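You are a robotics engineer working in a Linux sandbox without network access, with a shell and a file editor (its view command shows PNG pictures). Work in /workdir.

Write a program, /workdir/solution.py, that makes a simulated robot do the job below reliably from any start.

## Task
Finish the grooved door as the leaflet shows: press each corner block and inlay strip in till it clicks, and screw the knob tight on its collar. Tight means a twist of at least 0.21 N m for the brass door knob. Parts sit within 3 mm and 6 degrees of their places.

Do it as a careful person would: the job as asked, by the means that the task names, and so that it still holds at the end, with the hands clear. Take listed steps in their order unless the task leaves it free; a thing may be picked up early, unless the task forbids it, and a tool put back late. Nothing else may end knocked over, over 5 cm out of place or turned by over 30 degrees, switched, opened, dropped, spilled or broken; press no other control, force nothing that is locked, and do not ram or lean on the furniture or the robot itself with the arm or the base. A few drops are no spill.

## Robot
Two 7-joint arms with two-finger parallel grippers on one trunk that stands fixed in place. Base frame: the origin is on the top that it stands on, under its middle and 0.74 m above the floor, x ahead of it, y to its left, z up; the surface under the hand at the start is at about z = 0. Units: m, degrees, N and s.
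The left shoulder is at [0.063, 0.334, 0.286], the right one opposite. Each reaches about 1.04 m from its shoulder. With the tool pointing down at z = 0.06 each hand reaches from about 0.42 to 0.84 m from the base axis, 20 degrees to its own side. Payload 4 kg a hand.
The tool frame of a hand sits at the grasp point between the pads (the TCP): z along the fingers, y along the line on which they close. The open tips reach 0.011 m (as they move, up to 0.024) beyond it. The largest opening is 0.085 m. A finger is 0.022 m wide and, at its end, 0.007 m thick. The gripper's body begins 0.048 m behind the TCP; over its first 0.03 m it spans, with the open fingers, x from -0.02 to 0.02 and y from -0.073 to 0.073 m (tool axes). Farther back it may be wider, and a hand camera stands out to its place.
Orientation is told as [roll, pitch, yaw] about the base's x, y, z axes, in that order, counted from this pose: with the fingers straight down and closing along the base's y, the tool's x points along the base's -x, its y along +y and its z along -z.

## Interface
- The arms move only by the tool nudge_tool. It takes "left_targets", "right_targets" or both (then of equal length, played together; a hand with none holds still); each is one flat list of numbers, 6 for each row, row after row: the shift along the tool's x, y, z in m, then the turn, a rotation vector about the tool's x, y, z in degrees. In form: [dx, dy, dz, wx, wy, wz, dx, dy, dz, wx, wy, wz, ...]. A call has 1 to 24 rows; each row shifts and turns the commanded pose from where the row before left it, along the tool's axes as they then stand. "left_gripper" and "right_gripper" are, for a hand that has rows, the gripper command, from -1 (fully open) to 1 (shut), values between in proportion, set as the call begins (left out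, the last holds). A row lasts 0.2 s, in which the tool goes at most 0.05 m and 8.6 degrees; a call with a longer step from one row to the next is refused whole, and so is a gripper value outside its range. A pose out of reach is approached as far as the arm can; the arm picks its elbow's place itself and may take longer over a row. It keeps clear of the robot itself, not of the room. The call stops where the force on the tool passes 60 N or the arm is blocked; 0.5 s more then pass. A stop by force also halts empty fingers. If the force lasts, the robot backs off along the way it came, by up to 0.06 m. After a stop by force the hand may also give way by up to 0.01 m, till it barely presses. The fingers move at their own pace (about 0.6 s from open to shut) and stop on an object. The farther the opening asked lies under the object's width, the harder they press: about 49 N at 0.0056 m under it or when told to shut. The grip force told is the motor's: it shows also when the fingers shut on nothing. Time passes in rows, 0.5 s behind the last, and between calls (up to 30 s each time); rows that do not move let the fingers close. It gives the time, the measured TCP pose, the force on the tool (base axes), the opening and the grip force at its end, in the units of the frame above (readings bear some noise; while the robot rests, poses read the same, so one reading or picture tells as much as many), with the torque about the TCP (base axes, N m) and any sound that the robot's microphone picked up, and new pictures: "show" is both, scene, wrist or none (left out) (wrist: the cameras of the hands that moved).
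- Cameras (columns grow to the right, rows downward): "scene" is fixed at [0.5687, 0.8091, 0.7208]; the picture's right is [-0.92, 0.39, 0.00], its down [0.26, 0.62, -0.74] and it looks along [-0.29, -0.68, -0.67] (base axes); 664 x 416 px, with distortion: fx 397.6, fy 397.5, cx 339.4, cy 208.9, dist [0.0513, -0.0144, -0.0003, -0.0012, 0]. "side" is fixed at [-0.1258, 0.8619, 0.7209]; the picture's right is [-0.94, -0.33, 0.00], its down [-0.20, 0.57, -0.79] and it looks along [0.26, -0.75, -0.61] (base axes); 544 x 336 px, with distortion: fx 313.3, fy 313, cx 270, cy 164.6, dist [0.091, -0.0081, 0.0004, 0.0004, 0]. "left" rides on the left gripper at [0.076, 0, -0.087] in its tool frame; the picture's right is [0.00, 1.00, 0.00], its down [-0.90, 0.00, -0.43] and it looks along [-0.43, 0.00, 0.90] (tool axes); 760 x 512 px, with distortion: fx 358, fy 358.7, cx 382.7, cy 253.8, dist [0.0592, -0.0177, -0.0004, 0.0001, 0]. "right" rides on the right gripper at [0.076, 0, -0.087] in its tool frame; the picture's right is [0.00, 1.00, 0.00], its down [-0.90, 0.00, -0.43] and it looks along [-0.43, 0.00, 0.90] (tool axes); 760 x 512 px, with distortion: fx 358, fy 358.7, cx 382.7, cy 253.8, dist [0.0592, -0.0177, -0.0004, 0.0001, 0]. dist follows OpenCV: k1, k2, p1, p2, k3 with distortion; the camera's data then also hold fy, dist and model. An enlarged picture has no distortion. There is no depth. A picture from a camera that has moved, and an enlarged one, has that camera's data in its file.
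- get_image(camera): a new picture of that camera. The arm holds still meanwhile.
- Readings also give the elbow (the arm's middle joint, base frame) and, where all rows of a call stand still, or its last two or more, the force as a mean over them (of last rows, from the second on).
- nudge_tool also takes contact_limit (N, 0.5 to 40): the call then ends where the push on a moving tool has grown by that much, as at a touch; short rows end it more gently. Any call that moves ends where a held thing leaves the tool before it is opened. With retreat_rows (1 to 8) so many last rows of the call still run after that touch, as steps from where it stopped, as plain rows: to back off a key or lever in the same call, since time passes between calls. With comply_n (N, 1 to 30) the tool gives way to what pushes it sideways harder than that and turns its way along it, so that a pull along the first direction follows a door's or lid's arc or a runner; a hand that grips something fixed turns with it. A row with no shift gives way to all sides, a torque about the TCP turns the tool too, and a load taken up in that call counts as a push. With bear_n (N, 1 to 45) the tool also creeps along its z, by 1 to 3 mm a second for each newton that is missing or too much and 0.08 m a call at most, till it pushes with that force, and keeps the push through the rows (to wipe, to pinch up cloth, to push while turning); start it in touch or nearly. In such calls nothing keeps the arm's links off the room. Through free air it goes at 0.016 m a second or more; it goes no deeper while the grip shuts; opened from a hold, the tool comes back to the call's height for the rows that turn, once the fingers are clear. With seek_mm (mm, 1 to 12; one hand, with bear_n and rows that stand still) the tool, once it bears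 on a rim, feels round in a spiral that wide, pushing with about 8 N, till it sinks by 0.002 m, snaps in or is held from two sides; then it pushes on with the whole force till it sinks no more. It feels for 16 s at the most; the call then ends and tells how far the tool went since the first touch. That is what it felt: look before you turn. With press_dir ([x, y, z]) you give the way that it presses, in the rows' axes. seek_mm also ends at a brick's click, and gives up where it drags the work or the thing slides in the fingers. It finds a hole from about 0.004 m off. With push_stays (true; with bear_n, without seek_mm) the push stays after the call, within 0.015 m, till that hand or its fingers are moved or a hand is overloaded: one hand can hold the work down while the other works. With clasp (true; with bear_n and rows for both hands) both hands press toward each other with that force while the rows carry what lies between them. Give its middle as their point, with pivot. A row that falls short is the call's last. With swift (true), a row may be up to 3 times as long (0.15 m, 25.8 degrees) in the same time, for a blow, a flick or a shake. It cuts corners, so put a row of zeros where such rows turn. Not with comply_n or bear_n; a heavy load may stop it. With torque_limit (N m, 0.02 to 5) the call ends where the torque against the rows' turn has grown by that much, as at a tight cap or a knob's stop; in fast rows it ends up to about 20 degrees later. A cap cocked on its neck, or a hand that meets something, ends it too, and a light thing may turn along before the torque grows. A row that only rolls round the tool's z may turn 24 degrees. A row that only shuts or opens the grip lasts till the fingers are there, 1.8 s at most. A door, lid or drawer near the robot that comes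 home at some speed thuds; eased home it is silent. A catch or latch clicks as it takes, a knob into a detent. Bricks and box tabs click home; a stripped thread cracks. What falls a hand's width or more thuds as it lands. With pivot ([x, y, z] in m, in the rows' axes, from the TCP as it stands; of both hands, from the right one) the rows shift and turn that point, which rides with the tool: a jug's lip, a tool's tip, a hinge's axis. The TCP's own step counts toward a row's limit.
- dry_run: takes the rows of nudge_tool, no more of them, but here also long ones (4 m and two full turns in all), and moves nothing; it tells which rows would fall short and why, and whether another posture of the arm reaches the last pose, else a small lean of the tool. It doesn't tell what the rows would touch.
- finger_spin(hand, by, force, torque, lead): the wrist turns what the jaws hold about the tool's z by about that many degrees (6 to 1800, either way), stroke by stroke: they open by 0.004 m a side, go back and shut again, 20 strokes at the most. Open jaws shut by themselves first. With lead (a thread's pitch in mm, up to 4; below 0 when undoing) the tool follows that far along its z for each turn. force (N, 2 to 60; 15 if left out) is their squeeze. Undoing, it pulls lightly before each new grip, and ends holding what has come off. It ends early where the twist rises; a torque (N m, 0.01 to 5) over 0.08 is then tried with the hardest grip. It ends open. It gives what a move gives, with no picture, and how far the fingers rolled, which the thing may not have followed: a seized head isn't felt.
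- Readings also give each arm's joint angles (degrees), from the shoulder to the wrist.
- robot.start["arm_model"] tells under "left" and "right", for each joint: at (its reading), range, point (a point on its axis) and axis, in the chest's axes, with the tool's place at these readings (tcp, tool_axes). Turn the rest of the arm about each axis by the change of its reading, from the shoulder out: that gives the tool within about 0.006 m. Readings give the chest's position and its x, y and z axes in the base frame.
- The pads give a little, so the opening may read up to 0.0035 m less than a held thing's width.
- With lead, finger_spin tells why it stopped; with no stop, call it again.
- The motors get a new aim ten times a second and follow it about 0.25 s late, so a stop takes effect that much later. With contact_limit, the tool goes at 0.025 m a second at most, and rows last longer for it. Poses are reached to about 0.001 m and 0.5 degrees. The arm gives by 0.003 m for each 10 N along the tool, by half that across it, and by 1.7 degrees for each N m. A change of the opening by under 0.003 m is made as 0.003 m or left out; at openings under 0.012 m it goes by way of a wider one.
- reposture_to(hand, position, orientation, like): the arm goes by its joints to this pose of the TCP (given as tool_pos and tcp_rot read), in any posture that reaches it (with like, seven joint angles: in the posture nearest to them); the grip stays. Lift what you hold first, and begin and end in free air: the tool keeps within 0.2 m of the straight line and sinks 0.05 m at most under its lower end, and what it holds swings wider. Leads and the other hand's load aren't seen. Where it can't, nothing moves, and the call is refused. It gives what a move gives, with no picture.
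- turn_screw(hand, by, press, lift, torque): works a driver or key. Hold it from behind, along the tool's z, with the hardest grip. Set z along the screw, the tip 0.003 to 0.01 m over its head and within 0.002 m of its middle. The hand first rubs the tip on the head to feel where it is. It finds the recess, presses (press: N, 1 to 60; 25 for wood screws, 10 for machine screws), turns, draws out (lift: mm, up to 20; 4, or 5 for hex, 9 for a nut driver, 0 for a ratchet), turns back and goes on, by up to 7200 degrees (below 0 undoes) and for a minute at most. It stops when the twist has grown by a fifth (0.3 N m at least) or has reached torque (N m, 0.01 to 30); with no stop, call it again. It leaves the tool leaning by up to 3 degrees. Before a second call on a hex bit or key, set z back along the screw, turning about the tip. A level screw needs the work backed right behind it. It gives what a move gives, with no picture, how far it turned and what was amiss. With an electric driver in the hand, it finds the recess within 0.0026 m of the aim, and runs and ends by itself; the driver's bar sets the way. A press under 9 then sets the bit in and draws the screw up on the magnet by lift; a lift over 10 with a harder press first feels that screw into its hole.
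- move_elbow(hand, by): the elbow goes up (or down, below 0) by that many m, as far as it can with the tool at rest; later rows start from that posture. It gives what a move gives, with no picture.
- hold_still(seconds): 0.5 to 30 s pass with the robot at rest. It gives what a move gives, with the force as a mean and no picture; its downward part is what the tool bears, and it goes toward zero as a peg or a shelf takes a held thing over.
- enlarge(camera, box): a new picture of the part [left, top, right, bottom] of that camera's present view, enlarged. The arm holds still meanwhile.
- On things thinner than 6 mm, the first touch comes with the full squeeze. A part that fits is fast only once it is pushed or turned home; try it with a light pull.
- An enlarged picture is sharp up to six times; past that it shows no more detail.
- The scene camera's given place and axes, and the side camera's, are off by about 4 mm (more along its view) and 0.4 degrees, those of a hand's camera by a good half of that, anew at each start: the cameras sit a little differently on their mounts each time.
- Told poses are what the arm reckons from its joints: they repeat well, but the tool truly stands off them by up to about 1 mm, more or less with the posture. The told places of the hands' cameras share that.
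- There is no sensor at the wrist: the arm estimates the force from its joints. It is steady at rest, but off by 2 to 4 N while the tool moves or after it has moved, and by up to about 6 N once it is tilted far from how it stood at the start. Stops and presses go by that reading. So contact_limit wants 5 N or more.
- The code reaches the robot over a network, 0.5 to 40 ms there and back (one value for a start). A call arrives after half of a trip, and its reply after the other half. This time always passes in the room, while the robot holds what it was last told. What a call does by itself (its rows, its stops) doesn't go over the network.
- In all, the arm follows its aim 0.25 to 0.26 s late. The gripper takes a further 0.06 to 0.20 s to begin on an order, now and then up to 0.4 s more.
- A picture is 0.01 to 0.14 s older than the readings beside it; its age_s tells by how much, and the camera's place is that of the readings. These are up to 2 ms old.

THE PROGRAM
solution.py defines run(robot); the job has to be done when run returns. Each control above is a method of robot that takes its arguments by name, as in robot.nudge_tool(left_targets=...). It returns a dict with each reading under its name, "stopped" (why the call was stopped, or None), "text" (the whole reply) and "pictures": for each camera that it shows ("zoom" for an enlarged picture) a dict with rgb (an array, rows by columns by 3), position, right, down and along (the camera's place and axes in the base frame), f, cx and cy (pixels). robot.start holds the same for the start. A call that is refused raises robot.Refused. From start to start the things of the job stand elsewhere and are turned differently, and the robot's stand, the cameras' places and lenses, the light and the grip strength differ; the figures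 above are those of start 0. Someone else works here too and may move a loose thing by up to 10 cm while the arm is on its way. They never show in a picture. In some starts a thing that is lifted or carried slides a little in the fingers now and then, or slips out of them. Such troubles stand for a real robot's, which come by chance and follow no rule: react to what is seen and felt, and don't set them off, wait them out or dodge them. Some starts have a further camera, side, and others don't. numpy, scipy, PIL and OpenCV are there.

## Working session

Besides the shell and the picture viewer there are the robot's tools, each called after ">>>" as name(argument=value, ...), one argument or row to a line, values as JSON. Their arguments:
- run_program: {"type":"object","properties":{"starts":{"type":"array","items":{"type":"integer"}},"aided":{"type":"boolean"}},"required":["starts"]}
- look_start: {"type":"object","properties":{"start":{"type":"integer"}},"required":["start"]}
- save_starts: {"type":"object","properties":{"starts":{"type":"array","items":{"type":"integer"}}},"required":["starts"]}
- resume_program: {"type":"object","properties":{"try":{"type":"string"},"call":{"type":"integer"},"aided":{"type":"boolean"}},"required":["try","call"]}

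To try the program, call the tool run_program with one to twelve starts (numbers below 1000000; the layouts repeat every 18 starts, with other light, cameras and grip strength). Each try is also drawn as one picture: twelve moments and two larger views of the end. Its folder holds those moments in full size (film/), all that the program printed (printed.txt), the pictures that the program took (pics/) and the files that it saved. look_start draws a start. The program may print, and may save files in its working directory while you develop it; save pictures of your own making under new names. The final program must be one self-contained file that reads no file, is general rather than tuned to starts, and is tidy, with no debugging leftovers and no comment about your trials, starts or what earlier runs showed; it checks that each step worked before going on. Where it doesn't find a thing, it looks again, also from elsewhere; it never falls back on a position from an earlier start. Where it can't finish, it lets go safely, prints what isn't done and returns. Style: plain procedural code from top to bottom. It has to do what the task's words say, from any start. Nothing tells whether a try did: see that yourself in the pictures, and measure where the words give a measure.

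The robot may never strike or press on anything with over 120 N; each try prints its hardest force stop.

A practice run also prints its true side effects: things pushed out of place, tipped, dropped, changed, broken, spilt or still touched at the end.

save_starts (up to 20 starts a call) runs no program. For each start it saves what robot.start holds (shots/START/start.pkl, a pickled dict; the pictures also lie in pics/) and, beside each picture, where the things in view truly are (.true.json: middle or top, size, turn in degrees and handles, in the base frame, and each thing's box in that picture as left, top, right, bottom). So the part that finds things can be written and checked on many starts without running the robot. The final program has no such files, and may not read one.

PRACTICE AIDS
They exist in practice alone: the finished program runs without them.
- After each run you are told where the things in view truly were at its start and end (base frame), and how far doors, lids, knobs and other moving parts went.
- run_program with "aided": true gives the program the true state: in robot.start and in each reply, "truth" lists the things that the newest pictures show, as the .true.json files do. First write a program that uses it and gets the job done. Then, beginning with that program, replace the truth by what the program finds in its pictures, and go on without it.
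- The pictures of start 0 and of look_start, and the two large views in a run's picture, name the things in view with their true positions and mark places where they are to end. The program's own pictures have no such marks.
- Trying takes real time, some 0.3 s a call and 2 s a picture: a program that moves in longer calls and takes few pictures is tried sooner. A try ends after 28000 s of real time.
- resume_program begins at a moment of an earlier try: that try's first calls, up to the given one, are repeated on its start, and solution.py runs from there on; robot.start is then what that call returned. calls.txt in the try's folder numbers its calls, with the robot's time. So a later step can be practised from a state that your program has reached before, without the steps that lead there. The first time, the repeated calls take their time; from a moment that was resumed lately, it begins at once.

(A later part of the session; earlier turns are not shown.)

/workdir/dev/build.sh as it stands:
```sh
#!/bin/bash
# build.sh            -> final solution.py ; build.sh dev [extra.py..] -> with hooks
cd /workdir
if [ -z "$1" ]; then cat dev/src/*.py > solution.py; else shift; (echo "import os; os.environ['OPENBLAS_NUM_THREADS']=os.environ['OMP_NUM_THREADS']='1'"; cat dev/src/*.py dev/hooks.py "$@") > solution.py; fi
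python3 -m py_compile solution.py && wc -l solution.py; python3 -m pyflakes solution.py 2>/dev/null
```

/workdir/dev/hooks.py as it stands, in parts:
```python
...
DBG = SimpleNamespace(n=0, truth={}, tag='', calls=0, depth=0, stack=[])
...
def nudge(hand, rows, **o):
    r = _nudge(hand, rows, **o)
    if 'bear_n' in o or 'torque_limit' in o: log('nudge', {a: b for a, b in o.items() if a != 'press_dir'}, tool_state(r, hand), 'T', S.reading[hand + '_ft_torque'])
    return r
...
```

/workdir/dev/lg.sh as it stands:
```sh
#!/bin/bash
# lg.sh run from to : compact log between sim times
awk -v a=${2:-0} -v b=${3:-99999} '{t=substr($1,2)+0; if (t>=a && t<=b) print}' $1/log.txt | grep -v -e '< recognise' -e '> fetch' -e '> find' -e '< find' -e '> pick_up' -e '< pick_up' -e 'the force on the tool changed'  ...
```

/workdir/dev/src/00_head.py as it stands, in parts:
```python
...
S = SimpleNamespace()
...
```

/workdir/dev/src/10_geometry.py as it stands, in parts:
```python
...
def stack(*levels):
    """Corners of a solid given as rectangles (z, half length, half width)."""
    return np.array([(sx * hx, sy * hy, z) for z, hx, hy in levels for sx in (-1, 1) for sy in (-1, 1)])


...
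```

View /tmp/a.png

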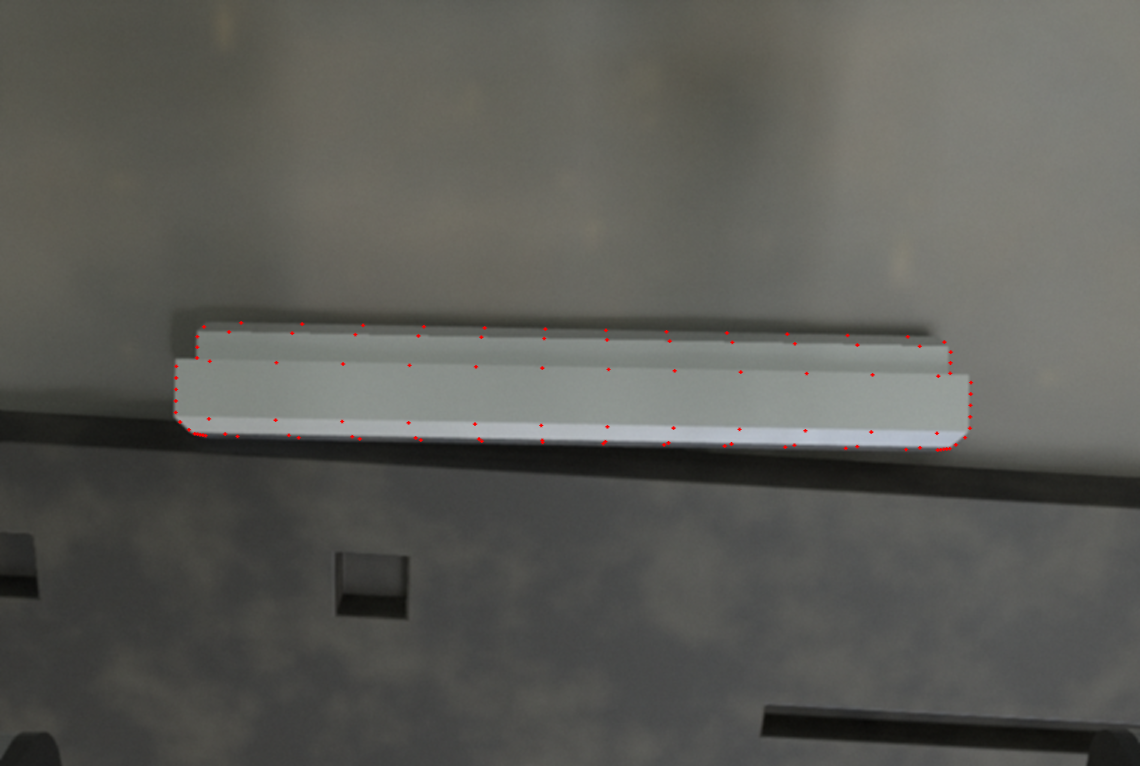

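```bash
cd /workdir
python3 - <<'E'
p='/workdir/dev/hooks.py'; s=open(p).read()
s=s.replace("""    if 'bear_n' in o or 'torque_limit' in o:""","""    if DBG.stack and DBG.stack[-1] == 'screw_tight' and len(rows) == 1 and not o: print(' Tz %.2f' % S.reading[hand + '_ft_torque'][2], file=LOGF, end='')
    if 'bear_n' in o or 'torque_limit' in o:""")
open(p,'w').write(s)
E
dev/build.sh dev
```

```text
1989 solution.py
```

>>> run_program(
  starts=[38,40,41,36,39,42,44,46,47,48,49,50],
  aided=true,
)

```text
start 38: the program ran to its end; ended at 811 s after 600 calls; force stops 0; side effects: none; picture: runs/016_start38/film.png
truly, at the start (base frame, m): knob collar middle [0.515, -0.217, 0.004], turned -17.0 degrees; corner block middle [0.504, -0.271, 0.008], turned 34.0 degrees; corner block middle [0.596, -0.192, 0.008], turned -8.0 degrees; corner block middle [0.212, -0.315, 0.008], turned -56.0 degrees; corner block middle [0.313, -0.275, 0.008], turned 55.0 degrees; long inlay strip middle [0.292, 0.392, 0.014], turned 6.0 degrees; long inlay strip middle [0.287, 0.437, 0.014], turned 6.0 degrees; short inlay strip middle [0.085, -0.184, 0.006], turned 90.0 degrees; short inlay strip middle [0.394, -0.314, 0.006], turned 29.0 degrees; brass inlay strip middle [0.311, 0.59, 0.006], turned -26.0 degrees; brass door knob middle [0.284, -0.375, 0.015], turned -144.0 degrees; grooved laminate door middle [0.33, 0.15, 0.018], turned -90.0 degrees; leaflet middle [0.615, 0.052, 0.133], turned -92.0 degrees; short strip board middle [0.348, -0.142, 0.006], turned -90.0 degrees
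truly, at the end (base frame, m): knob collar middle [0.33, -0.01, 0.022], turned -16.0 degrees; corner block middle [0.398, 0.27, 0.02], turned 90.0 degrees; corner block middle [0.398, 0.03, 0.02], turned 0.0 degrees; corner block middle [0.262, 0.27, 0.02], turned -180.0 degrees; long inlay strip middle [0.398, 0.15, 0.02], turned -90.0 degrees; long inlay strip middle [0.262, 0.15, 0.02], turned -90.0 degrees; short inlay strip middle [0.33, 0.03, 0.02], turned -90.0 degrees; short inlay strip middle [0.33, 0.27, 0.02], turned -90.0 degrees; brass inlay strip middle [0.33, 0.15, 0.02], turned 90.0 degrees; brass door knob middle [0.33, -0.01, 0.041], turned -112.0 degrees; long strip board middle [0.287, 0.438, 0.006], turned -85.0 degrees; short strip board middle [0.348, -0.142, 0.006], turned -90.0 degrees
The door is finished.

start 40: the program ran to its end; ended at 3408 s after 2566 calls; force stops 0; side effects: none; picture: runs/016_start40/film.png
truly, at the start (base frame, m): knob collar middle [0.63, -0.236, 0.004], turned 33.0 degrees; corner block middle [0.165, -0.353, 0.008], turned -85.0 degrees; corner block middle [0.534, -0.294, 0.008], turned 0.0 degrees; corner block middle [0.159, -0.289, 0.008], turned -57.0 degrees; corner block middle [0.617, -0.21, 0.009], turned 32.0 degrees; long inlay strip middle [0.298, 0.274, 0.006], turned 180.0 degrees; long inlay strip middle [0.33, 0.355, 0.014], turned 0.0 degrees; short inlay strip middle [0.366, -0.17, 0.008], turned -90.0 degrees; short inlay strip middle [0.291, -0.387, 0.006], turned 61.0 degrees; brass inlay strip middle [0.292, 0.508, 0.006], turned -164.0 degrees; brass door knob middle [0.461, -0.413, 0.015], turned 161.0 degrees; leaflet middle [0.59, 0.091, 0.133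], turned -97.0 degrees; grooved laminate door middle [0.33, 0.05, 0.018], turned -90.0 degrees; long strip board middle [0.33, 0.355, 0.006], turned -90.0 degrees; short strip board middle [0.348, -0.242, 0.006], turned -90.0 degrees
truly, at the end (base frame, m): knob collar middle [0.329, -0.111, 0.022], turned 62.0 degrees; corner block middle [0.262, -0.07, 0.02], turned 0.0 degrees; corner block middle [0.399, 0.17, 0.02], turned 90.0 degrees; corner block middle [0.263, 0.17, 0.02], turned 90.0 degrees; corner block middle [0.398, -0.07, 0.02], turned 0.0 degrees; long inlay strip middle [0.398, 0.05, 0.02], turned 90.0 degrees; long inlay strip middle [0.262, 0.05, 0.02], turned -90.0 degrees; short inlay strip middle [0.331, 0.17, 0.02], turned -90.0 degrees; short inlay strip middle [0.33, -0.07, 0.02], turned -90.0 degrees; brass inlay strip middle [0.33, 0.05, 0.02], turned 90.0 degrees; brass door knob middle [0.329, -0.11, 0.041], turned -147.0 degrees; short strip board middle [0.348, -0.242, 0.006], turned -90.0 degrees; long strip board middle [0.33, 0.354, 0.006], turned -90.0 degrees
Mishap: the left hand was stopped: stopped in row 2 (left hand): the held thing left the tool; the commanded pose is now the measured one.
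Mishap: the block could not be gripped for its seat.
Mishap: the block could not be gripped for its seat.
Mishap: the block could not be gripped for its seat.
Mishap: the block could not be gripped for its seat.
Mishap: the block could not be gripped for its seat.
Mishap: the block could not be gripped for its seat.
Mishap: the block could not be gripped for its seat.
Mishap: the right hand was stopped: stopped in row 2 (right hand): the held thing left the tool; the commanded pose is now the measured one.
Mishap: the right hand was stopped: stopped in row 16 (right hand): the held thing left the tool; the commanded pose is now the measured one.
Mishap: the block could not be gripped for its seat.
Mishap: the block could not be gripped for its seat.
Mishap: the block could not be gripped for its seat.
Mishap: the block could not be gripped for its seat.
Mishap: the block could not be gripped for its seat.
Mishap: the block could not be gripped for its seat.
Mishap: the right hand was stopped: stopped in row 1 (right hand): the held thing left the tool; the commanded pose is now the measured one.
Mishap: the fingers met something on the way to the short strip.
Mishap: the knob did not get tight.
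The door is finished.

start 41: the program ran to its end; ended at 898 s after 649 calls; force stops 0; side effects: none; picture: runs/016_start41/film.png
truly, at the start (base frame, m): knob collar middle [0.255, -0.317, 0.004], turned -134.0 degrees; corner block middle [0.387, -0.266, 0.008], turned 41.0 degrees; corner block middle [0.317, -0.233, 0.008], turned -51.0 degrees; corner block middle [0.488, -0.034, 0.008], turned -82.0 degrees; corner block middle [0.476, 0.027, 0.008], turned -69.0 degrees; long inlay strip middle [0.377, 0.604, 0.006], turned -12.0 degrees; long inlay strip middle [0.306, 0.441, 0.014], turned 4.0 degrees; short inlay strip middle [0.089, -0.157, 0.006], turned 119.0 degrees; short inlay strip middle [0.103, -0.015, 0.006], turned -15.0 degrees; brass inlay strip middle [0.303, 0.486, 0.014], turned 4.0 degrees; brass door knob middle [0.449, -0.342, 0.015], turned 124.0 degrees; leaflet middle [0.622, 0.153, 0.133], turned -90.0 degrees; grooved laminate door middle [0.33, 0.15, 0.018], turned -90.0 degrees; short strip board middle [0.348, -0.143, 0.006], turned -90.0 degrees
truly, at the end (base frame, m): knob collar middle [0.329, -0.009, 0.022], turned -45.0 degrees; corner block middle [0.262, 0.271, 0.02], turned 90.0 degrees; corner block middle [0.398, 0.27, 0.02], turned 0.0 degrees; corner block middle [0.261, 0.031, 0.02], turned -90.0 degrees; corner block middle [0.397, 0.03, 0.02], turned -90.0 degrees; long inlay strip middle [0.262, 0.151, 0.02], turned 90.0 degrees; long inlay strip middle [0.398, 0.15, 0.02], turned -90.0 degrees; short inlay strip middle [0.329, 0.03, 0.02], turned 90.0 degrees; short inlay strip middle [0.33, 0.27, 0.02], turned 90.0 degrees; brass inlay strip middle [0.33, 0.15,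 0.02], turned -90.0 degrees; brass door knob middle [0.329, -0.01, 0.041], turned 135.0 degrees; long strip board middle [0.306, 0.441, 0.006], turned -86.0 degrees; short strip board middle [0.348, -0.143, 0.006], turned -90.0 degrees
Mishap: the left hand was stopped: stopped in row 1 (left hand): the held thing left the tool; the commanded pose is now the measured one.
The door is finished.

start 36: the program ran to its end; ended at 979 s after 642 calls; force stops 0; side effects: none; picture: runs/016_start36/film.png
truly, at the start (base frame, m): knob collar middle [0.092, -0.224, 0.004], turned -107.0 degrees; corner block middle [0.125, -0.425, 0.008], turned 88.0 degrees; corner block middle [0.422, -0.094, 0.008], turned 166.0 degrees; corner block middle [0.418, -0.14, 0.008], turned -172.0 degrees; corner block middle [0.344, -0.225, 0.009], turned -172.0 degrees; long inlay strip middle [0.28, 0.26, 0.014], turned 0.0 degrees; long inlay strip middle [0.32, 0.231, 0.006], turned -180.0 degrees; short inlay strip middle [0.389, -0.469, 0.006], turned 32.0 degrees; short inlay strip middle [0.263, -0.532, 0.006], turned 60.0 degrees; brass inlay strip middle [0.277, 0.485, 0.006], turned -88.0 degrees; brass door knob middle [0.305, -0.463, 0.015], turned -176.0 degrees; leaflet middle [0.573, 0.039, 0.133], turned -90.0 degrees; short strip board middle [0.307, -0.287, 0.006], turned -93.0 degrees; grooved laminate door middle [0.28, 0.0, 0.018], turned -90.0 degrees
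truly, at the end (base frame, m): knob collar middle [0.28, -0.16, 0.022], turned -81.0 degrees; corner block middle [0.213, 0.12, 0.02], turned 180.0 degrees; corner block middle [0.349, 0.119, 0.02], turned 180.0 degrees; corner block middle [0.348, -0.121, 0.02], turned 180.0 degrees; corner block middle [0.212, -0.12, 0.02], turned -90.0 degrees; long inlay strip middle [0.212, 0.0, 0.02], turned 90.0 degrees; long inlay strip middle [0.348, -0.001, 0.02], turned 90.0 degrees; short inlay strip middle [0.28, -0.12, 0.02], turned 90.0 degrees; short inlay strip middle [0.281, 0.12, 0.02], turned 90.0 degrees; brass inlay strip middle [0.28, 0.0, 0.02], turned 90.0 degrees; brass door knob middle [0.279, -0.16, 0.041], turned -58.0 degrees; short strip board middle [0.307, -0.287, 0.006], turned -93.0 degrees; long strip board middle [0.28, 0.305, 0.006], turned -90.0 degrees
Mishap: the right hand was stopped: stopped in row 2 (right hand): the held thing left the tool; the commanded pose is now the measured one.
Mishap: the fingers did not close properly on the collar.
The door is finished.

start 39: the program ran to its end; ended at 1037 s after 677 calls; force stops 0; side effects: none; picture: runs/016_start39/film.png
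truly, at the start (base frame, m): knob collar middle [0.119, -0.21, 0.004], turned -115.0 degrees; corner block middle [0.467, -0.398, 0.008], turned 4.0 degrees; corner block middle [0.443, 0.037, 0.008], turned 38.0 degrees; corner block middle [0.345, -0.388, 0.008], turned -42.0 degrees; corner block middle [0.289, -0.418, 0.008], turned -49.0 degrees; long inlay strip middle [0.132, 0.215, 0.006], turned 1.0 degrees; long inlay strip middle [0.263, 0.299, 0.014], turned 1.0 degrees; short inlay strip middle [0.213, -0.493, 0.006], turned 82.0 degrees; short inlay strip middle [0.574, -0.229, 0.006], turned 101.0 degrees; brass inlay strip middle [0.32, 0.447, 0.006], turned -38.0 degrees; brass door knob middle [0.506, -0.318, 0.015], turned 22.0 degrees; leaflet middle [0.578, 0.046, 0.133], turned -90.0 degrees; short strip board middle [0.298, -0.292, 0.006], turned -90.0 degrees; grooved laminate door middle [0.28, 0.0, 0.018], turned -90.0 degrees
truly, at the end (base frame, m): knob collar middle [0.279, -0.16, 0.022], turned -85.0 degrees; corner block middle [0.348, 0.12, 0.02], turned 90.0 degrees; corner block middle [0.347, -0.12, 0.02], turned 0.0 degrees; corner block middle [0.211, -0.12, 0.02], turned 0.0 degrees; corner block middle [0.212, 0.12, 0.02], turned 90.0 degrees; long inlay strip middle [0.348, 0.0, 0.02], turned -90.0 degrees; long inlay strip middle [0.212, 0.0, 0.02], turned 90.0 degrees; short inlay strip middle [0.279, -0.12, 0.02], turned 90.0 degrees; brass inlay strip middle [0.28, 0.0, 0.02], turned -90.0 degrees; brass door knob middle [0.279, -0.16, 0.041], turned 65.0 degrees; short strip board middle [0.298, -0.292, 0.006], turned -90.0 degrees; long strip board middle [0.263, 0.298, 0.006], turned -89.0 degrees
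The door is finished.

start 42: the program ran to its end; ended at 834 s after 623 calls; force stops 0; side effects: none; picture: runs/016_start42/film.png
truly, at the start (base frame, m): knob collar middle [0.349, -0.24, 0.004], turned 120.0 degrees; corner block middle [0.08, -0.217, 0.008], turned -25.0 degrees; corner block middle [0.162, -0.005, 0.008], turned 55.0 degrees; corner block middle [0.108, -0.08, 0.008], turned 145.0 degrees; corner block middle [0.598, -0.199, 0.008], turned 121.0 degrees; long inlay strip middle [0.356, 0.397, 0.014], turned 0.0 degrees; long inlay strip middle [0.496, 0.544, 0.006], turned 179.0 degrees; short inlay strip middle [0.182, -0.212, 0.006], turned -163.0 degrees; short inlay strip middle [0.285, -0.155, 0.014], turned -90.0 degrees; brass inlay strip middle [0.471, 0.233, 0.006], turned -95.0 degrees; brass door knob middle [0.541, -0.148, 0.015], turned 45.0 degrees; leaflet middle [0.61, 0.172, 0.133], turned -92.0 degrees; short strip board middle [0.348, -0.142, 0.006], turned -90.0 degrees; grooved laminate door middle [0.33, 0.15, 0.018], turned -90.0 degrees
truly, at the end (base frame, m): knob collar middle [0.33, -0.01, 0.022], turned 97.0 degrees; corner block middle [0.398, 0.27, 0.02], turned -90.0 degrees; corner block middle [0.398, 0.03, 0.02], turned 0.0 degrees; corner block middle [0.262, 0.03, 0.02], turned -180.0 degrees; corner block middle [0.262, 0.27, 0.02], turned -180.0 degrees; long inlay strip middle [0.398, 0.15, 0.02], turned -90.0 degrees; long inlay strip middle [0.262, 0.15, 0.02], turned 90.0 degrees; short inlay strip middle [0.33, 0.27, 0.02], turned -90.0 degrees; short inlay strip middle [0.33, 0.03, 0.02], turned -90.0 degrees; brass inlay strip middle [0.33, 0.15, 0.02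], turned 90.0 degrees; brass door knob middle [0.33, -0.01, 0.041], turned 61.0 degrees; short strip board middle [0.348, -0.142, 0.006], turned -90.0 degrees; long strip board middle [0.356, 0.442, 0.006], turned -90.0 degrees
Mishap: the block is no longer where it was.
Mishap: the right hand was stopped: stopped in row 5 (right hand): the held thing left the tool; the commanded pose is now the measured one.
The door is finished.

start 44: the program ran to its end; ended at 856 s after 596 calls; force stops 0; side effects: none; picture: runs/016_start44/film.png
truly, at the start (base frame, m): knob collar middle [0.135, -0.277, 0.004], turned 5.0 degrees; corner block middle [0.151, -0.017, 0.008], turned 157.0 degrees; corner block middle [0.371, -0.415, 0.008], turned -63.0 degrees; corner block middle [0.47, -0.146, 0.008], turned -12.0 degrees; corner block middle [0.474, -0.336, 0.008], turned -156.0 degrees; long inlay strip middle [0.285, 0.276, 0.014], turned 0.0 degrees; long inlay strip middle [0.285, 0.321, 0.014], turned 0.0 degrees; short inlay strip middle [0.341, -0.353, 0.006], turned -105.0 degrees; short inlay strip middle [0.185, -0.25, 0.006], turned 3.0 degrees; brass inlay strip middle [0.393, 0.472, 0.006], turned 12.0 degrees; brass door knob middle [0.173, -0.415, 0.015], turned -82.0 degrees; leaflet middle [0.551, 0.104, 0.133], turned -90.0 degrees; short strip board middle [0.348, -0.242, 0.006], turned -90.0 degrees; grooved laminate door middle [0.33, 0.05, 0.018], turned -90.0 degrees
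truly, at the end (base frame, m): knob collar middle [0.331, -0.11, 0.022], turned -23.0 degrees; corner block middle [0.262, -0.07, 0.02], turned -180.0 degrees; corner block middle [0.262, 0.17, 0.02], turned 90.0 degrees; corner block middle [0.398, -0.07, 0.02], turned 0.0 degrees; corner block middle [0.398, 0.17, 0.02], turned -180.0 degrees; long inlay strip middle [0.398, 0.05, 0.02], turned -90.0 degrees; long inlay strip middle [0.262, 0.05, 0.02], turned -90.0 degrees; short inlay strip middle [0.33, -0.07, 0.02], turned 90.0 degrees; short inlay strip middle [0.33, 0.17, 0.02], turned 90.0 degrees; brass inlay strip middle [0.33, 0.05, 0.02], turned -90.0 degrees; brass door knob middle [0.33, -0.11, 0.041], turned -103.0 degrees; short strip board middle [0.348, -0.242, 0.006], turned -90.0 degrees; long strip board middle [0.285, 0.321, 0.006], turned -90.0 degrees
Mishap: the short strip is no longer where it was.
The door is finished.

start 46: the program ran to its end; ended at 899 s after 620 calls; force stops 0; side effects: none; picture: runs/016_start46/film.png
truly, at the start (base frame, m): knob collar middle [0.186, 0.02, 0.004], turned 178.0 degrees; corner block middle [0.516, -0.265, 0.008], turned 105.0 degrees; corner block middle [0.061, -0.142, 0.008], turned -45.0 degrees; corner block middle [0.65, -0.099, 0.008], turned -66.0 degrees; corner block middle [0.565, -0.124, 0.008], turned 101.0 degrees; long inlay strip middle [0.241, 0.429, 0.014], turned -6.0 degrees; long inlay strip middle [0.329, 0.375, 0.006], turned 2.0 degrees; short inlay strip middle [0.198, -0.296, 0.006], turned 133.0 degrees; short inlay strip middle [0.471, 0.013, 0.006], turned 170.0 degrees; brass inlay strip middle [0.354, 0.617, 0.006], turned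 19.0 degrees; brass door knob middle [0.377, -0.277, 0.015], turned 79.0 degrees; leaflet middle [0.615, 0.156, 0.133], turned -90.0 degrees; grooved laminate door middle [0.33, 0.15, 0.018], turned -90.0 degrees; short strip board middle [0.348, -0.143, 0.006], turned -90.0 degrees; long strip board middle [0.246, 0.474, 0.006], turned -96.0 degrees
truly, at the end (base frame, m): knob collar middle [0.329, -0.01, 0.022], turned 148.0 degrees; corner block middle [0.398, 0.27, 0.02], turned 180.0 degrees; corner block middle [0.262, 0.03, 0.02], turned 0.0 degrees; corner block middle [0.262, 0.27, 0.02], turned 0.0 degrees; corner block middle [0.398, 0.03, 0.02], turned 90.0 degrees; long inlay strip middle [0.262, 0.15, 0.02], turned -90.0 degrees; long inlay strip middle [0.398, 0.15, 0.02], turned 90.0 degrees; short inlay strip middle [0.33, 0.27, 0.02], turned -90.0 degrees; short inlay strip middle [0.33, 0.03, 0.02], turned -90.0 degrees; brass inlay strip middle [0.33, 0.15, 0.02], turned 90.0 degrees; brass door knob middle [0.33, -0.01, 0.041], turned 132.0 degrees; long strip board middle [0.246, 0.474, 0.006], turned -96.0 degrees; short strip board middle [0.348, -0.143, 0.006], turned -90.0 degrees
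Mishap: the fingers did not close properly on the block.
The door is finished.

start 47: the program ran to its end; ended at 952 s after 664 calls; force stops 0; side effects: none; picture: runs/016_start47/film.png
truly, at the start (base frame, m): knob collar middle [0.448, -0.281, 0.004], turned 103.0 degrees; corner block middle [0.464, -0.154, 0.008], turned -163.0 degrees; corner block middle [0.497, -0.094, 0.008], turned -149.0 degrees; corner block middle [0.307, -0.119, 0.009], turned 98.0 degrees; corner block middle [0.283, -0.288, 0.008], turned -124.0 degrees; long inlay strip middle [0.262, 0.355, 0.014], turned 8.0 degrees; long inlay strip middle [0.256, 0.399, 0.014], turned 8.0 degrees; short inlay strip middle [0.026, -0.176, 0.006], turned 140.0 degrees; short inlay strip middle [0.28, -0.404, 0.006], turned -102.0 degrees; brass inlay strip middle [0.247, 0.529, 0.006], turned 19.0 degrees; brass door knob middle [0.527, -0.283, 0.015], turned -179.0 degrees; leaflet middle [0.556, 0.19, 0.133], turned -95.0 degrees; short strip board middle [0.298, -0.192, 0.006], turned -90.0 degrees; grooved laminate door middle [0.28, 0.1, 0.018], turned -90.0 degrees
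truly, at the end (base frame, m): knob collar middle [0.279, -0.06, 0.022], turned 132.0 degrees; corner block middle [0.212, 0.221, 0.02], turned -90.0 degrees; corner block middle [0.348, 0.22, 0.02], turned -90.0 degrees; corner block middle [0.347, -0.02, 0.02], turned 90.0 degrees; corner block middle [0.211, -0.019, 0.02], turned -90.0 degrees; long inlay strip middle [0.348, 0.1, 0.02], turned -90.0 degrees; long inlay strip middle [0.212, 0.101, 0.02], turned -90.0 degrees; short inlay strip middle [0.279, -0.02, 0.02], turned -90.0 degrees; short inlay strip middle [0.28, 0.22, 0.02], turned 90.0 degrees; brass inlay strip middle [0.28, 0.1, 0.02], turned -90.0 degrees; brass door knob middle [0.279, -0.06, 0.041], turned 164.0 degrees; long strip board middle [0.256, 0.399, 0.006], turned -82.0 degrees; short strip board middle [0.298, -0.192, 0.006], turned -90.0 degrees
Mishap: the fingers did not close properly on the long strip.
The door is finished.

start 48: the program ran to its end; ended at 2215 s after 889 calls; force stops 0; side effects: none; picture: runs/016_start48/film.png
truly, at the start (base frame, m): knob collar middle [0.347, -0.272, 0.004], turned -128.0 degrees; corner block middle [0.13, 0.101, 0.008], turned 60.0 degrees; corner block middle [0.498, -0.058, 0.01], turned 151.0 degrees; corner block middle [0.352, -0.377, 0.008], turned 101.0 degrees; corner block middle [0.592, -0.252, 0.008], turned 25.0 degrees; long inlay strip middle [0.33, 0.41, 0.014], turned 0.0 degrees; long inlay strip middle [0.215, 0.579, 0.006], turned -20.0 degrees; short inlay strip middle [0.419, -0.263, 0.006], turned -22.0 degrees; short inlay strip middle [0.168, -0.223, 0.006], turned -103.0 degrees; brass inlay strip middle [0.261, 0.372,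 0.006], turned 6.0 degrees; brass door knob middle [0.263, -0.217, 0.015], turned -95.0 degrees; leaflet middle [0.594, 0.259, 0.133], turned -96.0 degrees; grooved laminate door middle [0.33, 0.15, 0.018], turned -90.0 degrees; short strip board middle [0.363, -0.114, 0.006], turned -88.0 degrees; long strip board middle [0.33, 0.455, 0.006], turned -90.0 degrees
truly, at the end (base frame, m): knob collar middle [0.347, -0.272, 0.004], turned -128.0 degrees; corner block middle [0.262, 0.03, 0.02], turned 90.0 degrees; corner block middle [0.398, 0.03, 0.02], turned -180.0 degrees; corner block middle [0.155, 0.025, 0.012], turned -163.0 degrees; corner block middle [0.398, 0.27, 0.02], turned 90.0 degrees; long inlay strip middle [0.33, 0.41, 0.014], turned 0.0 degrees; long inlay strip middle [0.215, 0.579, 0.006], turned -20.0 degrees; short inlay strip middle [0.419, -0.263, 0.006], turned -22.0 degrees; short inlay strip middle [0.168, -0.223, 0.006], turned -103.0 degrees; brass inlay strip middle [0.261, 0.372, 0.006], turned 6.0 degrees; brass door knob middle [0.263, -0.217, 0.015], turned -95.0 degrees; long strip board middle [0.33, 0.455, 0.006], turned -90.0 degrees; short strip board middle [0.363, -0.114, 0.006], turned -88.0 degrees
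Mishap: the right hand was stopped: stopped in row 3 (right hand): the held thing left the tool; the commanded pose is now the measured one.
Mishap: the block is not in its seat.
Mishap: the block could not be gripped for its seat.
Mishap: the right hand was stopped: stopped in row 2 (right hand): the held thing left the tool; the commanded pose is now the measured one.
Mishap: no block was found.
Mishap: no block was found.
Mishap: no block was found.
Mishap: no block was found.
Mishap: no block was found.
Mishap: no block was found.
Mishap: the block is no longer where it was.
Mishap: no block was found.
Not done: block, long strip, long strip, short strip, short strip, brass strip, collar, knob.

start 49: the program ran to its end; ended at 781 s after 581 calls; force stops 0; side effects: none; picture: runs/016_start49/film.png
truly, at the start (base frame, m): knob collar middle [0.111, -0.219, 0.004], turned 39.0 degrees; corner block middle [0.528, -0.164, 0.008], turned -134.0 degrees; corner block middle [0.455, -0.115, 0.014], turned -90.0 degrees; corner block middle [0.478, -0.014, 0.008], turned 34.0 degrees; corner block middle [0.357, -0.073, 0.009], turned -170.0 degrees; long inlay strip middle [0.381, 0.4, 0.014], turned 5.0 degrees; long inlay strip middle [0.185, 0.611, 0.006], turned 165.0 degrees; short inlay strip middle [0.298, -0.3, 0.006], turned -135.0 degrees; short inlay strip middle [0.469, -0.237, 0.006], turned -86.0 degrees; brass inlay strip middle [0.373, 0.49, 0.014], turned 5.0 degrees; brass door knob middle [0.38, -0.304, 0.015], turned -126.0 degrees; leaflet middle [0.614, 0.15, 0.133], turned -90.0 degrees; short strip board middle [0.348, -0.142, 0.006], turned -90.0 degrees; grooved laminate door middle [0.33, 0.15, 0.018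], turned -90.0 degrees; long strip board middle [0.377, 0.445, 0.006], turned -85.0 degrees
truly, at the end (base frame, m): knob collar middle [0.329, -0.01, 0.022], turned 68.0 degrees; corner block middle [0.262, 0.27, 0.02], turned -90.0 degrees; corner block middle [0.398, 0.27, 0.02], turned -90.0 degrees; corner block middle [0.397, 0.03, 0.02], turned 90.0 degrees; corner block middle [0.261, 0.03, 0.02], turned 180.0 degrees; long inlay strip middle [0.398, 0.15, 0.02], turned 90.0 degrees; long inlay strip middle [0.262, 0.15, 0.02], turned -90.0 degrees; short inlay strip middle [0.33, 0.27, 0.02], turned 90.0 degrees; short inlay strip middle [0.329, 0.03, 0.02], turned 90.0 degrees; brass inlay strip middle [0.33, 0.15, 0.02], turned -90.0 degrees; brass door knob middle [0.329, -0.01, 0.041], turned -93.0 degrees; short strip board middle [0.347, -0.143, 0.006], turned -90.0 degrees; long strip board middle [0.377, 0.445, 0.006], turned -85.0 degrees
The door is finished.

start 50: the program ran to its end; ended at 2521 s after 1655 calls; force stops 0; side effects: none; picture: runs/016_start50/film.png
truly, at the start (base frame, m): knob collar middle [0.179, -0.316, 0.004], turned -138.0 degrees; corner block middle [0.088, -0.036, 0.008], turned -62.0 degrees; corner block middle [0.584, -0.349, 0.008], turned -61.0 degrees; corner block middle [0.116, 0.018, 0.008], turned 100.0 degrees; corner block middle [0.609, -0.217, 0.008], turned -116.0 degrees; long inlay strip middle [0.283, 0.274, 0.006], turned -2.0 degrees; long inlay strip middle [0.33, 0.355, 0.014], turned 0.0 degrees; short inlay strip middle [0.388, -0.454, 0.006], turned 146.0 degrees; short inlay strip middle [0.462, -0.073, 0.006], turned -4.0 degrees; brass inlay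 strip middle [0.309, 0.523, 0.006], turned 79.0 degrees; brass door knob middle [0.583, -0.288, 0.015], turned -125.0 degrees; leaflet middle [0.613, 0.056, 0.133], turned -95.0 degrees; grooved laminate door middle [0.33, 0.05, 0.018], turned -90.0 degrees; short strip board middle [0.348, -0.243, 0.006], turned -90.0 degrees; long strip board middle [0.33, 0.355, 0.006], turned -90.0 degrees
truly, at the end (base frame, m): knob collar middle [0.179, -0.316, 0.004], turned -138.0 degrees; corner block middle [0.141, -0.009, 0.012], turned 120.0 degrees; corner block middle [0.398, 0.171, 0.02], turned 0.0 degrees; corner block middle [0.262, -0.07, 0.02], turned 90.0 degrees; long inlay strip middle [0.283, 0.274, 0.006], turned -2.0 degrees; long inlay strip middle [0.33, 0.355, 0.014], turned 0.0 degrees; short inlay strip middle [0.388, -0.454, 0.006], turned 146.0 degrees; short inlay strip middle [0.462, -0.073, 0.006], turned -4.0 degrees; brass inlay strip middle [0.309, 0.523, 0.006], turned 79.0 degrees; short strip board middle [0.348, -0.243, 0.006], turned -90.0 degrees; long strip board middle [0.33, 0.355, 0.006], turned -90.0 degrees
Mishap: the block is no longer where it was.
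Mishap: the left hand was stopped: stopped in row 4 (left hand): the held thing left the tool; the commanded pose is now the measured one.
Mishap: the right hand was stopped: stopped in row 4 (right hand): the held thing left the tool; the commanded pose is now the measured one.
Mishap: the block could not be gripped for its seat.
Mishap: the block could not be gripped for its seat.
Mishap: the left hand was stopped: stopped in row 2 (left hand): the held thing left the tool; the commanded pose is now the measured one.
Mishap: the right hand was stopped: stopped in row 2 (right hand): the held thing left the tool; the commanded pose is now the measured one.
Mishap: the block could not be gripped for its seat.
Mishap: the block could not be gripped for its seat.
Mishap: the block could not be gripped for its seat.
Mishap: the block could not be gripped for its seat.
Mishap: the block could not be gripped for its seat.
Mishap: the block could not be gripped for its seat.
Mishap: the block could not be gripped for its seat.
Mishap: the right hand was stopped: stopped in row 2 (right hand): the held thing left the tool; the commanded pose is now the measured one.
Mishap: the block is no longer where it was.
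Mishap: no block was found.
Mishap: no block was found.
Not done: block, long strip, long strip, short strip, short strip, brass strip, collar, knob.
```

```bash
cd /workdir; W=210 dev/lg.sh runs/016_start40 60 420 | grep -v -e take_posture -e see_door -e "< aim" | head -120
```

```text
[64 #32] < feel_towards -> 0.0010 P([ 614.9 -204.5 37.1]|[-179.7 -6.6 -57.3]) F[-0.8, 0.0, 0.2] w0.0375 
[66 #34] < close_on -> None P([ 615.1 -204.5 37.3]|[-179.6 -6.6 -57.3]) F[-0.6, -0.3, 0.5] w0.024 
[68 #37] < see_load -> P([ 619.6 -212.5 60.7]|[ 36.6 -0.5 -147.2]) grip change [-0.43 0.8 0.57 -0.09 -0.43 0.76] share 0.88 n 98 v19 
[72 #38] > insert
[72 #39] < see_load -> P([398.5 -67.1 86. ]|[ 0. 0.2 -179.7]) grip change [ 0.05 -0.14 -0.02 -0.23 -0.11 0.16] share 0.85 n 98 v20 
[76 #45] < see_load -> P([398.5 -68.5 23. ]|[ -0.1 0.7 -179.8]) grip change [-0.01 -0.21 -0.06 -0.15 -0. -0.03] share 0.85 n 98 v22 
[79 #51] < see_load -> P([397.6 -69.2 23.1]|[ -0.6 0.6 -179.7]) grip change [-0.01 -0.06 -0.03 0.01 0.02 -0.01] share 0.86 n 98 v24 
[84 #57] < feel_towards -> 0.0029 P([397.5 -81.6 46.8]|[-179.1 29.9 -89.9]) F[-0.4, -2.7, 10.4] w0.024 
[86 #59] > press_home
[92 #62] < feel_towards -> 0.0052 P([397.6 -69.1 53.9]|[179.9 0.1 -59.8]) F[0.6, -0.3, 2.1] w0.0 
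[93 #63] nudge {'bear_n': 25} P([398.4 -68.6 53.3]|[-179.9 0.2 -59.8]) F[-4.8, -3.0, 24.8] w0.0 T [-0.26, 0.06, 0.06]
[95 #64] ! nudge_tool: ['heard: snap']
[95 #64] nudge {'bear_n': 35} P([398.1 -69. 52. ]|[-179.9 0.2 -59.8]) F[-7.8, -5.3, 35.6] w0.0 T [-0.26, 0.09, -0.04]
[97 #66] > fit_part block P([ -68. -120. 12.]|[0. 0. 0.])
[108 #70] < examine -> True {block P([ 157.2 -290.1 -0.1]|[-0.1 0.1 33.1]) } v26 
[108 #70] < plan_grasp -> {hand=left joints=[ 72. 52. 0. 71. -18. 54. -95.] cost=3.9862 gap=0.0203 load={block grip=P([ 2.6 -0. 34.3]|[180. 15. 0.])} opening=0.0380} 
[120 #78] < feel_towards -> 0.0012 P([ 162.1 -286.2 31.5]|[179.9 14.8 33.1]) F[0.3, -0.9, 1.7] w0.0375 
[122 #80] < close_on -> None P([ 162.1 -286.4 32.8]|[-179.9 15.2 33.2]) F[-0.7, -0.8, 0.8] w0.024 
[124 #82] ! nudge_tool: ['stopped in row 2 (left hand): the held thing left the tool
[124 #82] X pick_up TROUBLE the left hand was stopped: stopped in row 2 (left hand): the held thing left the tool
[124 #82] > back_off
[126 #83] > fit_part block P([ -68. -120. 12.]|[0. 0. 0.])
[126 #83] > search_near [ 0.1625 -0.2868 0.0895]
[148 #93] < examine -> True {block P([ 143.8 -252.5 16.1]|[-180. 0. 33.9]) } v30 
[148 #93] < plan_grasp -> {hand=right joints=[ 6. 57. -45. 119. 26. 67. 141.] cost=12.7567 gap=0.0408 load={block grip=P([ 4.1 0. 18.6]|[ 0. 45. -180.])} opening=0.0380} 
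[156 #101] < feel_towards -> 0.0011 P([ 156.1 -243.6 26.1]|[ 179.5 -44.9 -145.6]) F[1.2, -0.9, -2.0] w0.0383 
[158 #103] < close_on -> None P([ 156.4 -243.3 26.2]|[ 179.5 -44.9 -145.6]) F[0.1, -1.1, -1.3] w0.024 
[160 #106] < see_load -> P([ 142.6 -251.7 73.7]|[179.9 0. 34. ]) grip change [-1.28 -0.13 -0.13 -0.26 -0.13 -0.21] share 0.75 n 98 v32 
[160 #106] > set_down
[168 #109] < feel_towards -> 0.0013 P([123.5 32. 28.8]|[-179.8 45.1 60.6]) F[-0.4, -0.4, 0.2] w0.024 
[173 #113] < examine -> True {block P([117.6 22.7 12.2]|[ 89.8 0.4 -30.3]) } v33 (cpu 1.4)
[173 #113] < plan_grasp -> {hand=right joints=[73. 48. 0. 89. -8. 72. -9.] cost=12.1880 gap=0.0185 load={block grip=P([ 8.7 0. 13.1]|[-60. 0. 90.])} opening=0.0380} 
[182 #121] < feel_towards -> 0.0008 P([117.7 21.3 28.1]|[179.9 30. 59.4]) F[0.1, -1.1, -1.3] w0.0389 
[184 #123] < close_on -> None P([118.3 21.8 28.1]|[-179.8 29.6 59.6]) F[-0.3, -1.4, -0.1] w0.024 
[186 #126] < see_load -> P([117.8 22.4 70.1]|[ 89.5 0.4 -30.4]) grip change [-0.06 0.22 1.63 -0.71 -0.09 0.2 ] share 0.72 n 92 v35 
[186 #126] > set_down
[190 #129] < feel_towards -> 0.0007 P([146.6 -5.4 28.2]|[179.5 29.6 30. ]) F[-1.1, 0.8, -0.3] w0.024 
[196 #133] < examine -> True {block P([147.5 -5.5 13.1]|[ 90.3 -0.3 -59.6]) } v36 (cpu 1.5)
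[196 #133] < plan_grasp -> {hand=right joints=[ 67. 33. 0. 114. -12. 45. -27.] cost=11.7884 gap=0.0236 load={block grip=P([ 9.7 -0. 14.5]|[-75. 0. 90.])} opening=0.0380} 
[207 #139] < feel_towards -> 0.0004 P([141.9 -8.1 29.9]|[-179.9 15.3 30.5]) F[-0.5, -0.8, 1.1] w0.0389 
[208 #141] < close_on -> None P([141.9 -7.9 30.4]|[180. 15. 30.8]) F[0.6, 0.3, -0.4] w0.024 
[211 #144] < see_load -> P([146.4 -4.7 70.2]|[ 89.6 0.1 -59.2]) grip change [-0.01 -0.76 0.32 -0.57 -0.2 -0.41] share 0.69 n 92 v38 
[211 #144] > set_down
[214 #147] < feel_towards -> 0.0007 P([141.7 -8.1 29.8]|[180. 14.8 30. ]) F[-0.2, 0.0, 1.0] w0.024 
[220 #151] < examine -> True {block P([147.7 -5.5 12.8]|[ 90.3 -0.3 -60.3]) } v39 (cpu 1.4)
[220 #151] < plan_grasp -> {hand=right joints=[ 66. 33. 0. 114. -12. 45. -27.] cost=11.7827 gap=0.0237 load={block grip=P([ 9.7 0. 14.5]|[-75. 0. 90.])} opening=0.0380} 
[230 #157] < feel_towards -> 0.0005 P([142.7 -7.5 29.2]|[-179.8 15. 29.7]) F[-0.6, 0.1, 0.4] w0.0389 
[232 #159] < close_on -> None P([142.7 -7.4 29.4]|[-179.8 15. 29.7]) F[-1.1, 0.8, 0.9] w0.024 
[234 #162] < see_load -> P([146.7 -5.9 69.8]|[ 89.8 0.1 -59.8]) grip change [-0.5 -0.53 0.63 -0.22 0.48 -0.2 ] share 0.69 n 93 v41 
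[234 #162] > set_down
[238 #165] < feel_towards -> 0.0009 P([143.1 -8. 29.7]|[-179.9 14.5 29.1]) F[1.1, -2.0, 0.5] w0.024 
[244 #169] < examine -> True {block P([147.8 -5.3 13. ]|[ 90.3 -0.3 -60.9]) } v42 (cpu 1.6)
[244 #169] < plan_grasp -> {hand=right joints=[ 66. 33. 0. 114. -12. 45. -28.] cost=11.7805 gap=0.0237 load={block grip=P([ 9.7 0. 14.5]|[-75. 0. 90.])} opening=0.0380} 
[255 #176] < feel_towards -> 0.0012 P([142.8 -8.5 29.2]|[180. 15. 29.6]) F[0.6, -0.5, -0.7] w0.0389 
[257 #178] < close_on -> None P([143. -7.6 29.1]|[179.7 15.1 29.5]) F[0.6, -0.3, 0.0] w0.024 
[259 #181] < see_load -> P([147.4 -5.7 69.9]|[ 89.7 -0.2 -60.7]) grip change [ 1.06 -0.21 0.31 -0.1 0.02 -0.21] share 0.70 n 93 v44 
[259 #181] > set_down
[262 #184] < feel_towards -> 0.0012 P([142.8 -8.6 29.3]|[179.7 14.7 30.1]) F[-1.4, -1.4, -0.1] w0.024 
[268 #188] < examine -> True {block P([147.7 -5.9 13. ]|[ 90.3 -0.2 -60.2]) } v45 (cpu 1.4)
[268 #188] < plan_grasp -> {hand=right joints=[ 66. 33. 0. 114. -12. 45. -27.] cost=11.7786 gap=0.0238 load={block grip=P([ 9.7 0. 14.5]|[-75. 0. 90.])} opening=0.0380} 
[278 #194] < feel_towards -> 0.0007 P([143.1 -8.9 29.5]|[179.8 15.2 30. ]) F[0.5, -0.9, -0.4] w0.0389 
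[280 #196] < close_on -> None P([143. -8.9 29.6]|[179.8 15.2 30. ]) F[0.8, -0.8, -0.2] w0.024 
[282 #199] < see_load -> P([147.3 -6.2 69.6]|[ 89.9 0.3 -60.4]) grip change [ 0.61 -0.73 0.53 -0.04 -0.46 -0.47] share 0.68 n 93 v47 
[282 #199] > set_down
[285 #202] < feel_towards -> 0.0008 P([142.7 -7.4 29.7]|[179.4 15. 30.5]) F[-0.7, -1.1, -0.6] w0.024 
[287 #204] X fit_part TROUBLE the block could not be gripped for its seat
[287 #204] > back_off
[290 #206] > fit_part block P([ -68. -120. 12.]|[0. 0. 0.])
[295 #208] < examine -> True {block P([147.7 -5.3 13.2]|[ 90.3 -0.4 -59.5]) } v48 (cpu 1.5)
[295 #208] < plan_grasp -> {hand=right joints=[ 67. 33. 0. 114. -12. 46. -27.] cost=11.7862 gap=0.0238 load={block grip=P([ 9.7 0. 14.5]|[-75. 0. 90.])} opening=0.0380} 
[307 #217] < feel_towards -> 0.0001 P([142.5 -7.5 29.6]|[179.8 15.3 30.9]) F[0.4, -0.5, 0.8] w0.0389 
[309 #219] < close_on -> None P([142.4 -7.7 29.6]|[-179.8 15.1 31.1]) F[-0.7, -0.9, 1.4] w0.024 
[311 #222] < see_load -> P([146.5 -5.3 70.2]|[ 89.8 0.3 -59.8]) grip change [ 0.04 -0.71 0.74 -0.41 -0.62 -0.22] share 0.69 n 93 v50 
[311 #222] > set_down
[314 #225] < feel_towards -> 0.0006 P([142.3 -8. 29.8]|[179.7 15.3 30.4]) F[-0.6, -2.0, 0.1] w0.024 
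[320 #229] < examine -> True {block P([147.2 -6. 13. ]|[ 90.3 -0.3 -59.8]) } v51 (cpu 1.5)
[320 #229] < plan_grasp -> {hand=right joints=[ 66. 33. 0. 114. -12. 45. -27.] cost=11.8152 gap=0.0233 load={block grip=P([ 9.7 0. 14.5]|[-75. 0. 90.])} opening=0.0380} 
[333 #238] < feel_towards -> 0.0013 P([141.4 -8.3 28.5]|[179.8 15.1 30.3]) F[0.9, -0.7, 1.4] w0.0389 
[334 #240] < close_on -> None P([141.3 -8.3 28.6]|[179.8 15.1 30.3]) F[0.6, -0.7, 1.8] w0.024 
[336 #243] < see_load -> P([146.4 -6. 57.6]|[ 90.8 0.2 -59.6]) grip change [ -0.72 -13.41 1.01 0.88 0.02 -0.26] share 0.74 n 98 v53 
[336 #243] > set_down
[340 #246] < feel_towards -> 0.0005 P([142.7 -7.8 41.5]|[179.6 15.7 29.8]) F[0.0, -0.9, -0.4] w0.024 
[346 #250] < examine -> True {block P([147.8 -5.5 12.8]|[ 90.2 -0.3 -60. ]) } v54 (cpu 1.4)
[346 #250] < plan_grasp -> {hand=right joints=[ 66. 33. 0. 114. -12. 45. -27.] cost=11.7734 gap=0.0240 load={block grip=P([ 9.7 0. 14.5]|[-75. 0. 90.])} opening=0.0380} 
[359 #259] < feel_towards -> 0.0007 P([142.5 -8.4 29.3]|[-179.9 15.3 30.3]) F[0.3, -1.8, 0.4] w0.0389 
[361 #261] < close_on -> None P([142.4 -8.3 29.4]|[-179.9 15.3 30.3]) F[0.0, -1.7, 0.6] w0.024 
[363 #264] < see_load -> P([147.4 -5.4 69.9]|[ 89.7 -0.2 -60. ]) grip change [ 0.39 -0.77 0.35 -0.09 -0.17 -0.25] share 0.68 n 93 v56 
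[363 #264] > set_down
[366 #267] < feel_towards -> 0.0007 P([142.5 -8.3 29.6]|[179.8 15.4 30.2]) F[-0.9, -2.2, 2.2] w0.024 
[372 #271] < examine -> True {block P([147.6 -5.7 13.2]|[ 90.3 -0.4 -59.9]) } v57 (cpu 1.3)
[372 #271] < plan_grasp -> {hand=right joints=[ 66. 33. 0. 114. -12. 45. -27.] cost=11.8046 gap=0.0236 load={block grip=P([ 9.7 0. 14.5]|[-75. 0. 90.])} opening=0.0380} 
[382 #277] < feel_towards -> 0.0007 P([143.3 -7.9 29.4]|[179.9 14.9 30.3]) F[0.1, 0.5, 0.2] w0.0389 
[384 #279] < close_on -> None P([143.3 -7.6 30. ]|[-179.9 14.8 30.3]) F[-0.7, -0.4, 1.7] w0.024 
[386 #282] < see_load -> P([146.8 -5.6 68.8]|[ 89.8 0.6 -60. ]) grip change [ 0.17 -1.03 1.05 -0.31 -0.4 -0.51] share 0.69 n 93 v59 
[386 #282] > set_down
[389 #285] < feel_towards -> 0.0007 P([143.5 -7.2 30.3]|[179.5 14.5 30.2]) F[-1.6, 0.0, 2.4] w0.024 
[396 #289] < examine -> True {block P([147.6 -5.4 12.8]|[ 90.3 -0.3 -59.8]) } v60 (cpu 1.2)
[396 #289] < plan_grasp -> {hand=right joints=[ 66. 33. 0. 114. -12. 45. -27.] cost=11.7913 gap=0.0238 load={block grip=P([ 9.7 0. 14.5]|[-75. 0. 90.])} opening=0.0380} 
[406 #295] < feel_towards -> 0.0008 P([141.7 -7.9 29.2]|[180. 15. 30.2]) F[-1.7, -1.0, 0.7] w0.0389 
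[407 #297] < close_on -> None P([141.7 -7.5 29.4]|[180. 15. 30.2]) F[-1.0, -1.3, 1.6] w0.024 
[410 #300] < see_load -> P([147.6 -4.4 70.2]|[ 89.8 0.4 -59.7]) grip change [-0.43 -0.76 0.34 -0.16 0.01 -0.55] share 0.70 n 93 v62 
[410 #300] > set_down
[413 #303] < feel_towards -> 0.0006 P([142. -8.2 29.3]|[179.7 14.7 29.6]) F[0.8, -1.9, 0.8] w0.024 
[419 #307] < examine -> True {block P([147.8 -5.2 13.4]|[ 90.3 -0.4 -60.5]) } v63 (cpu 1.3)
[419 #307] < plan_grasp -> {hand=right joints=[ 66. 33. 0. 114. -12. 45. -28.] cost=11.7921 gap=0.0238 load={block grip=P([ 9.7 0. 14.5]|[-75. 0. 90.])} opening=0.0380} 
```

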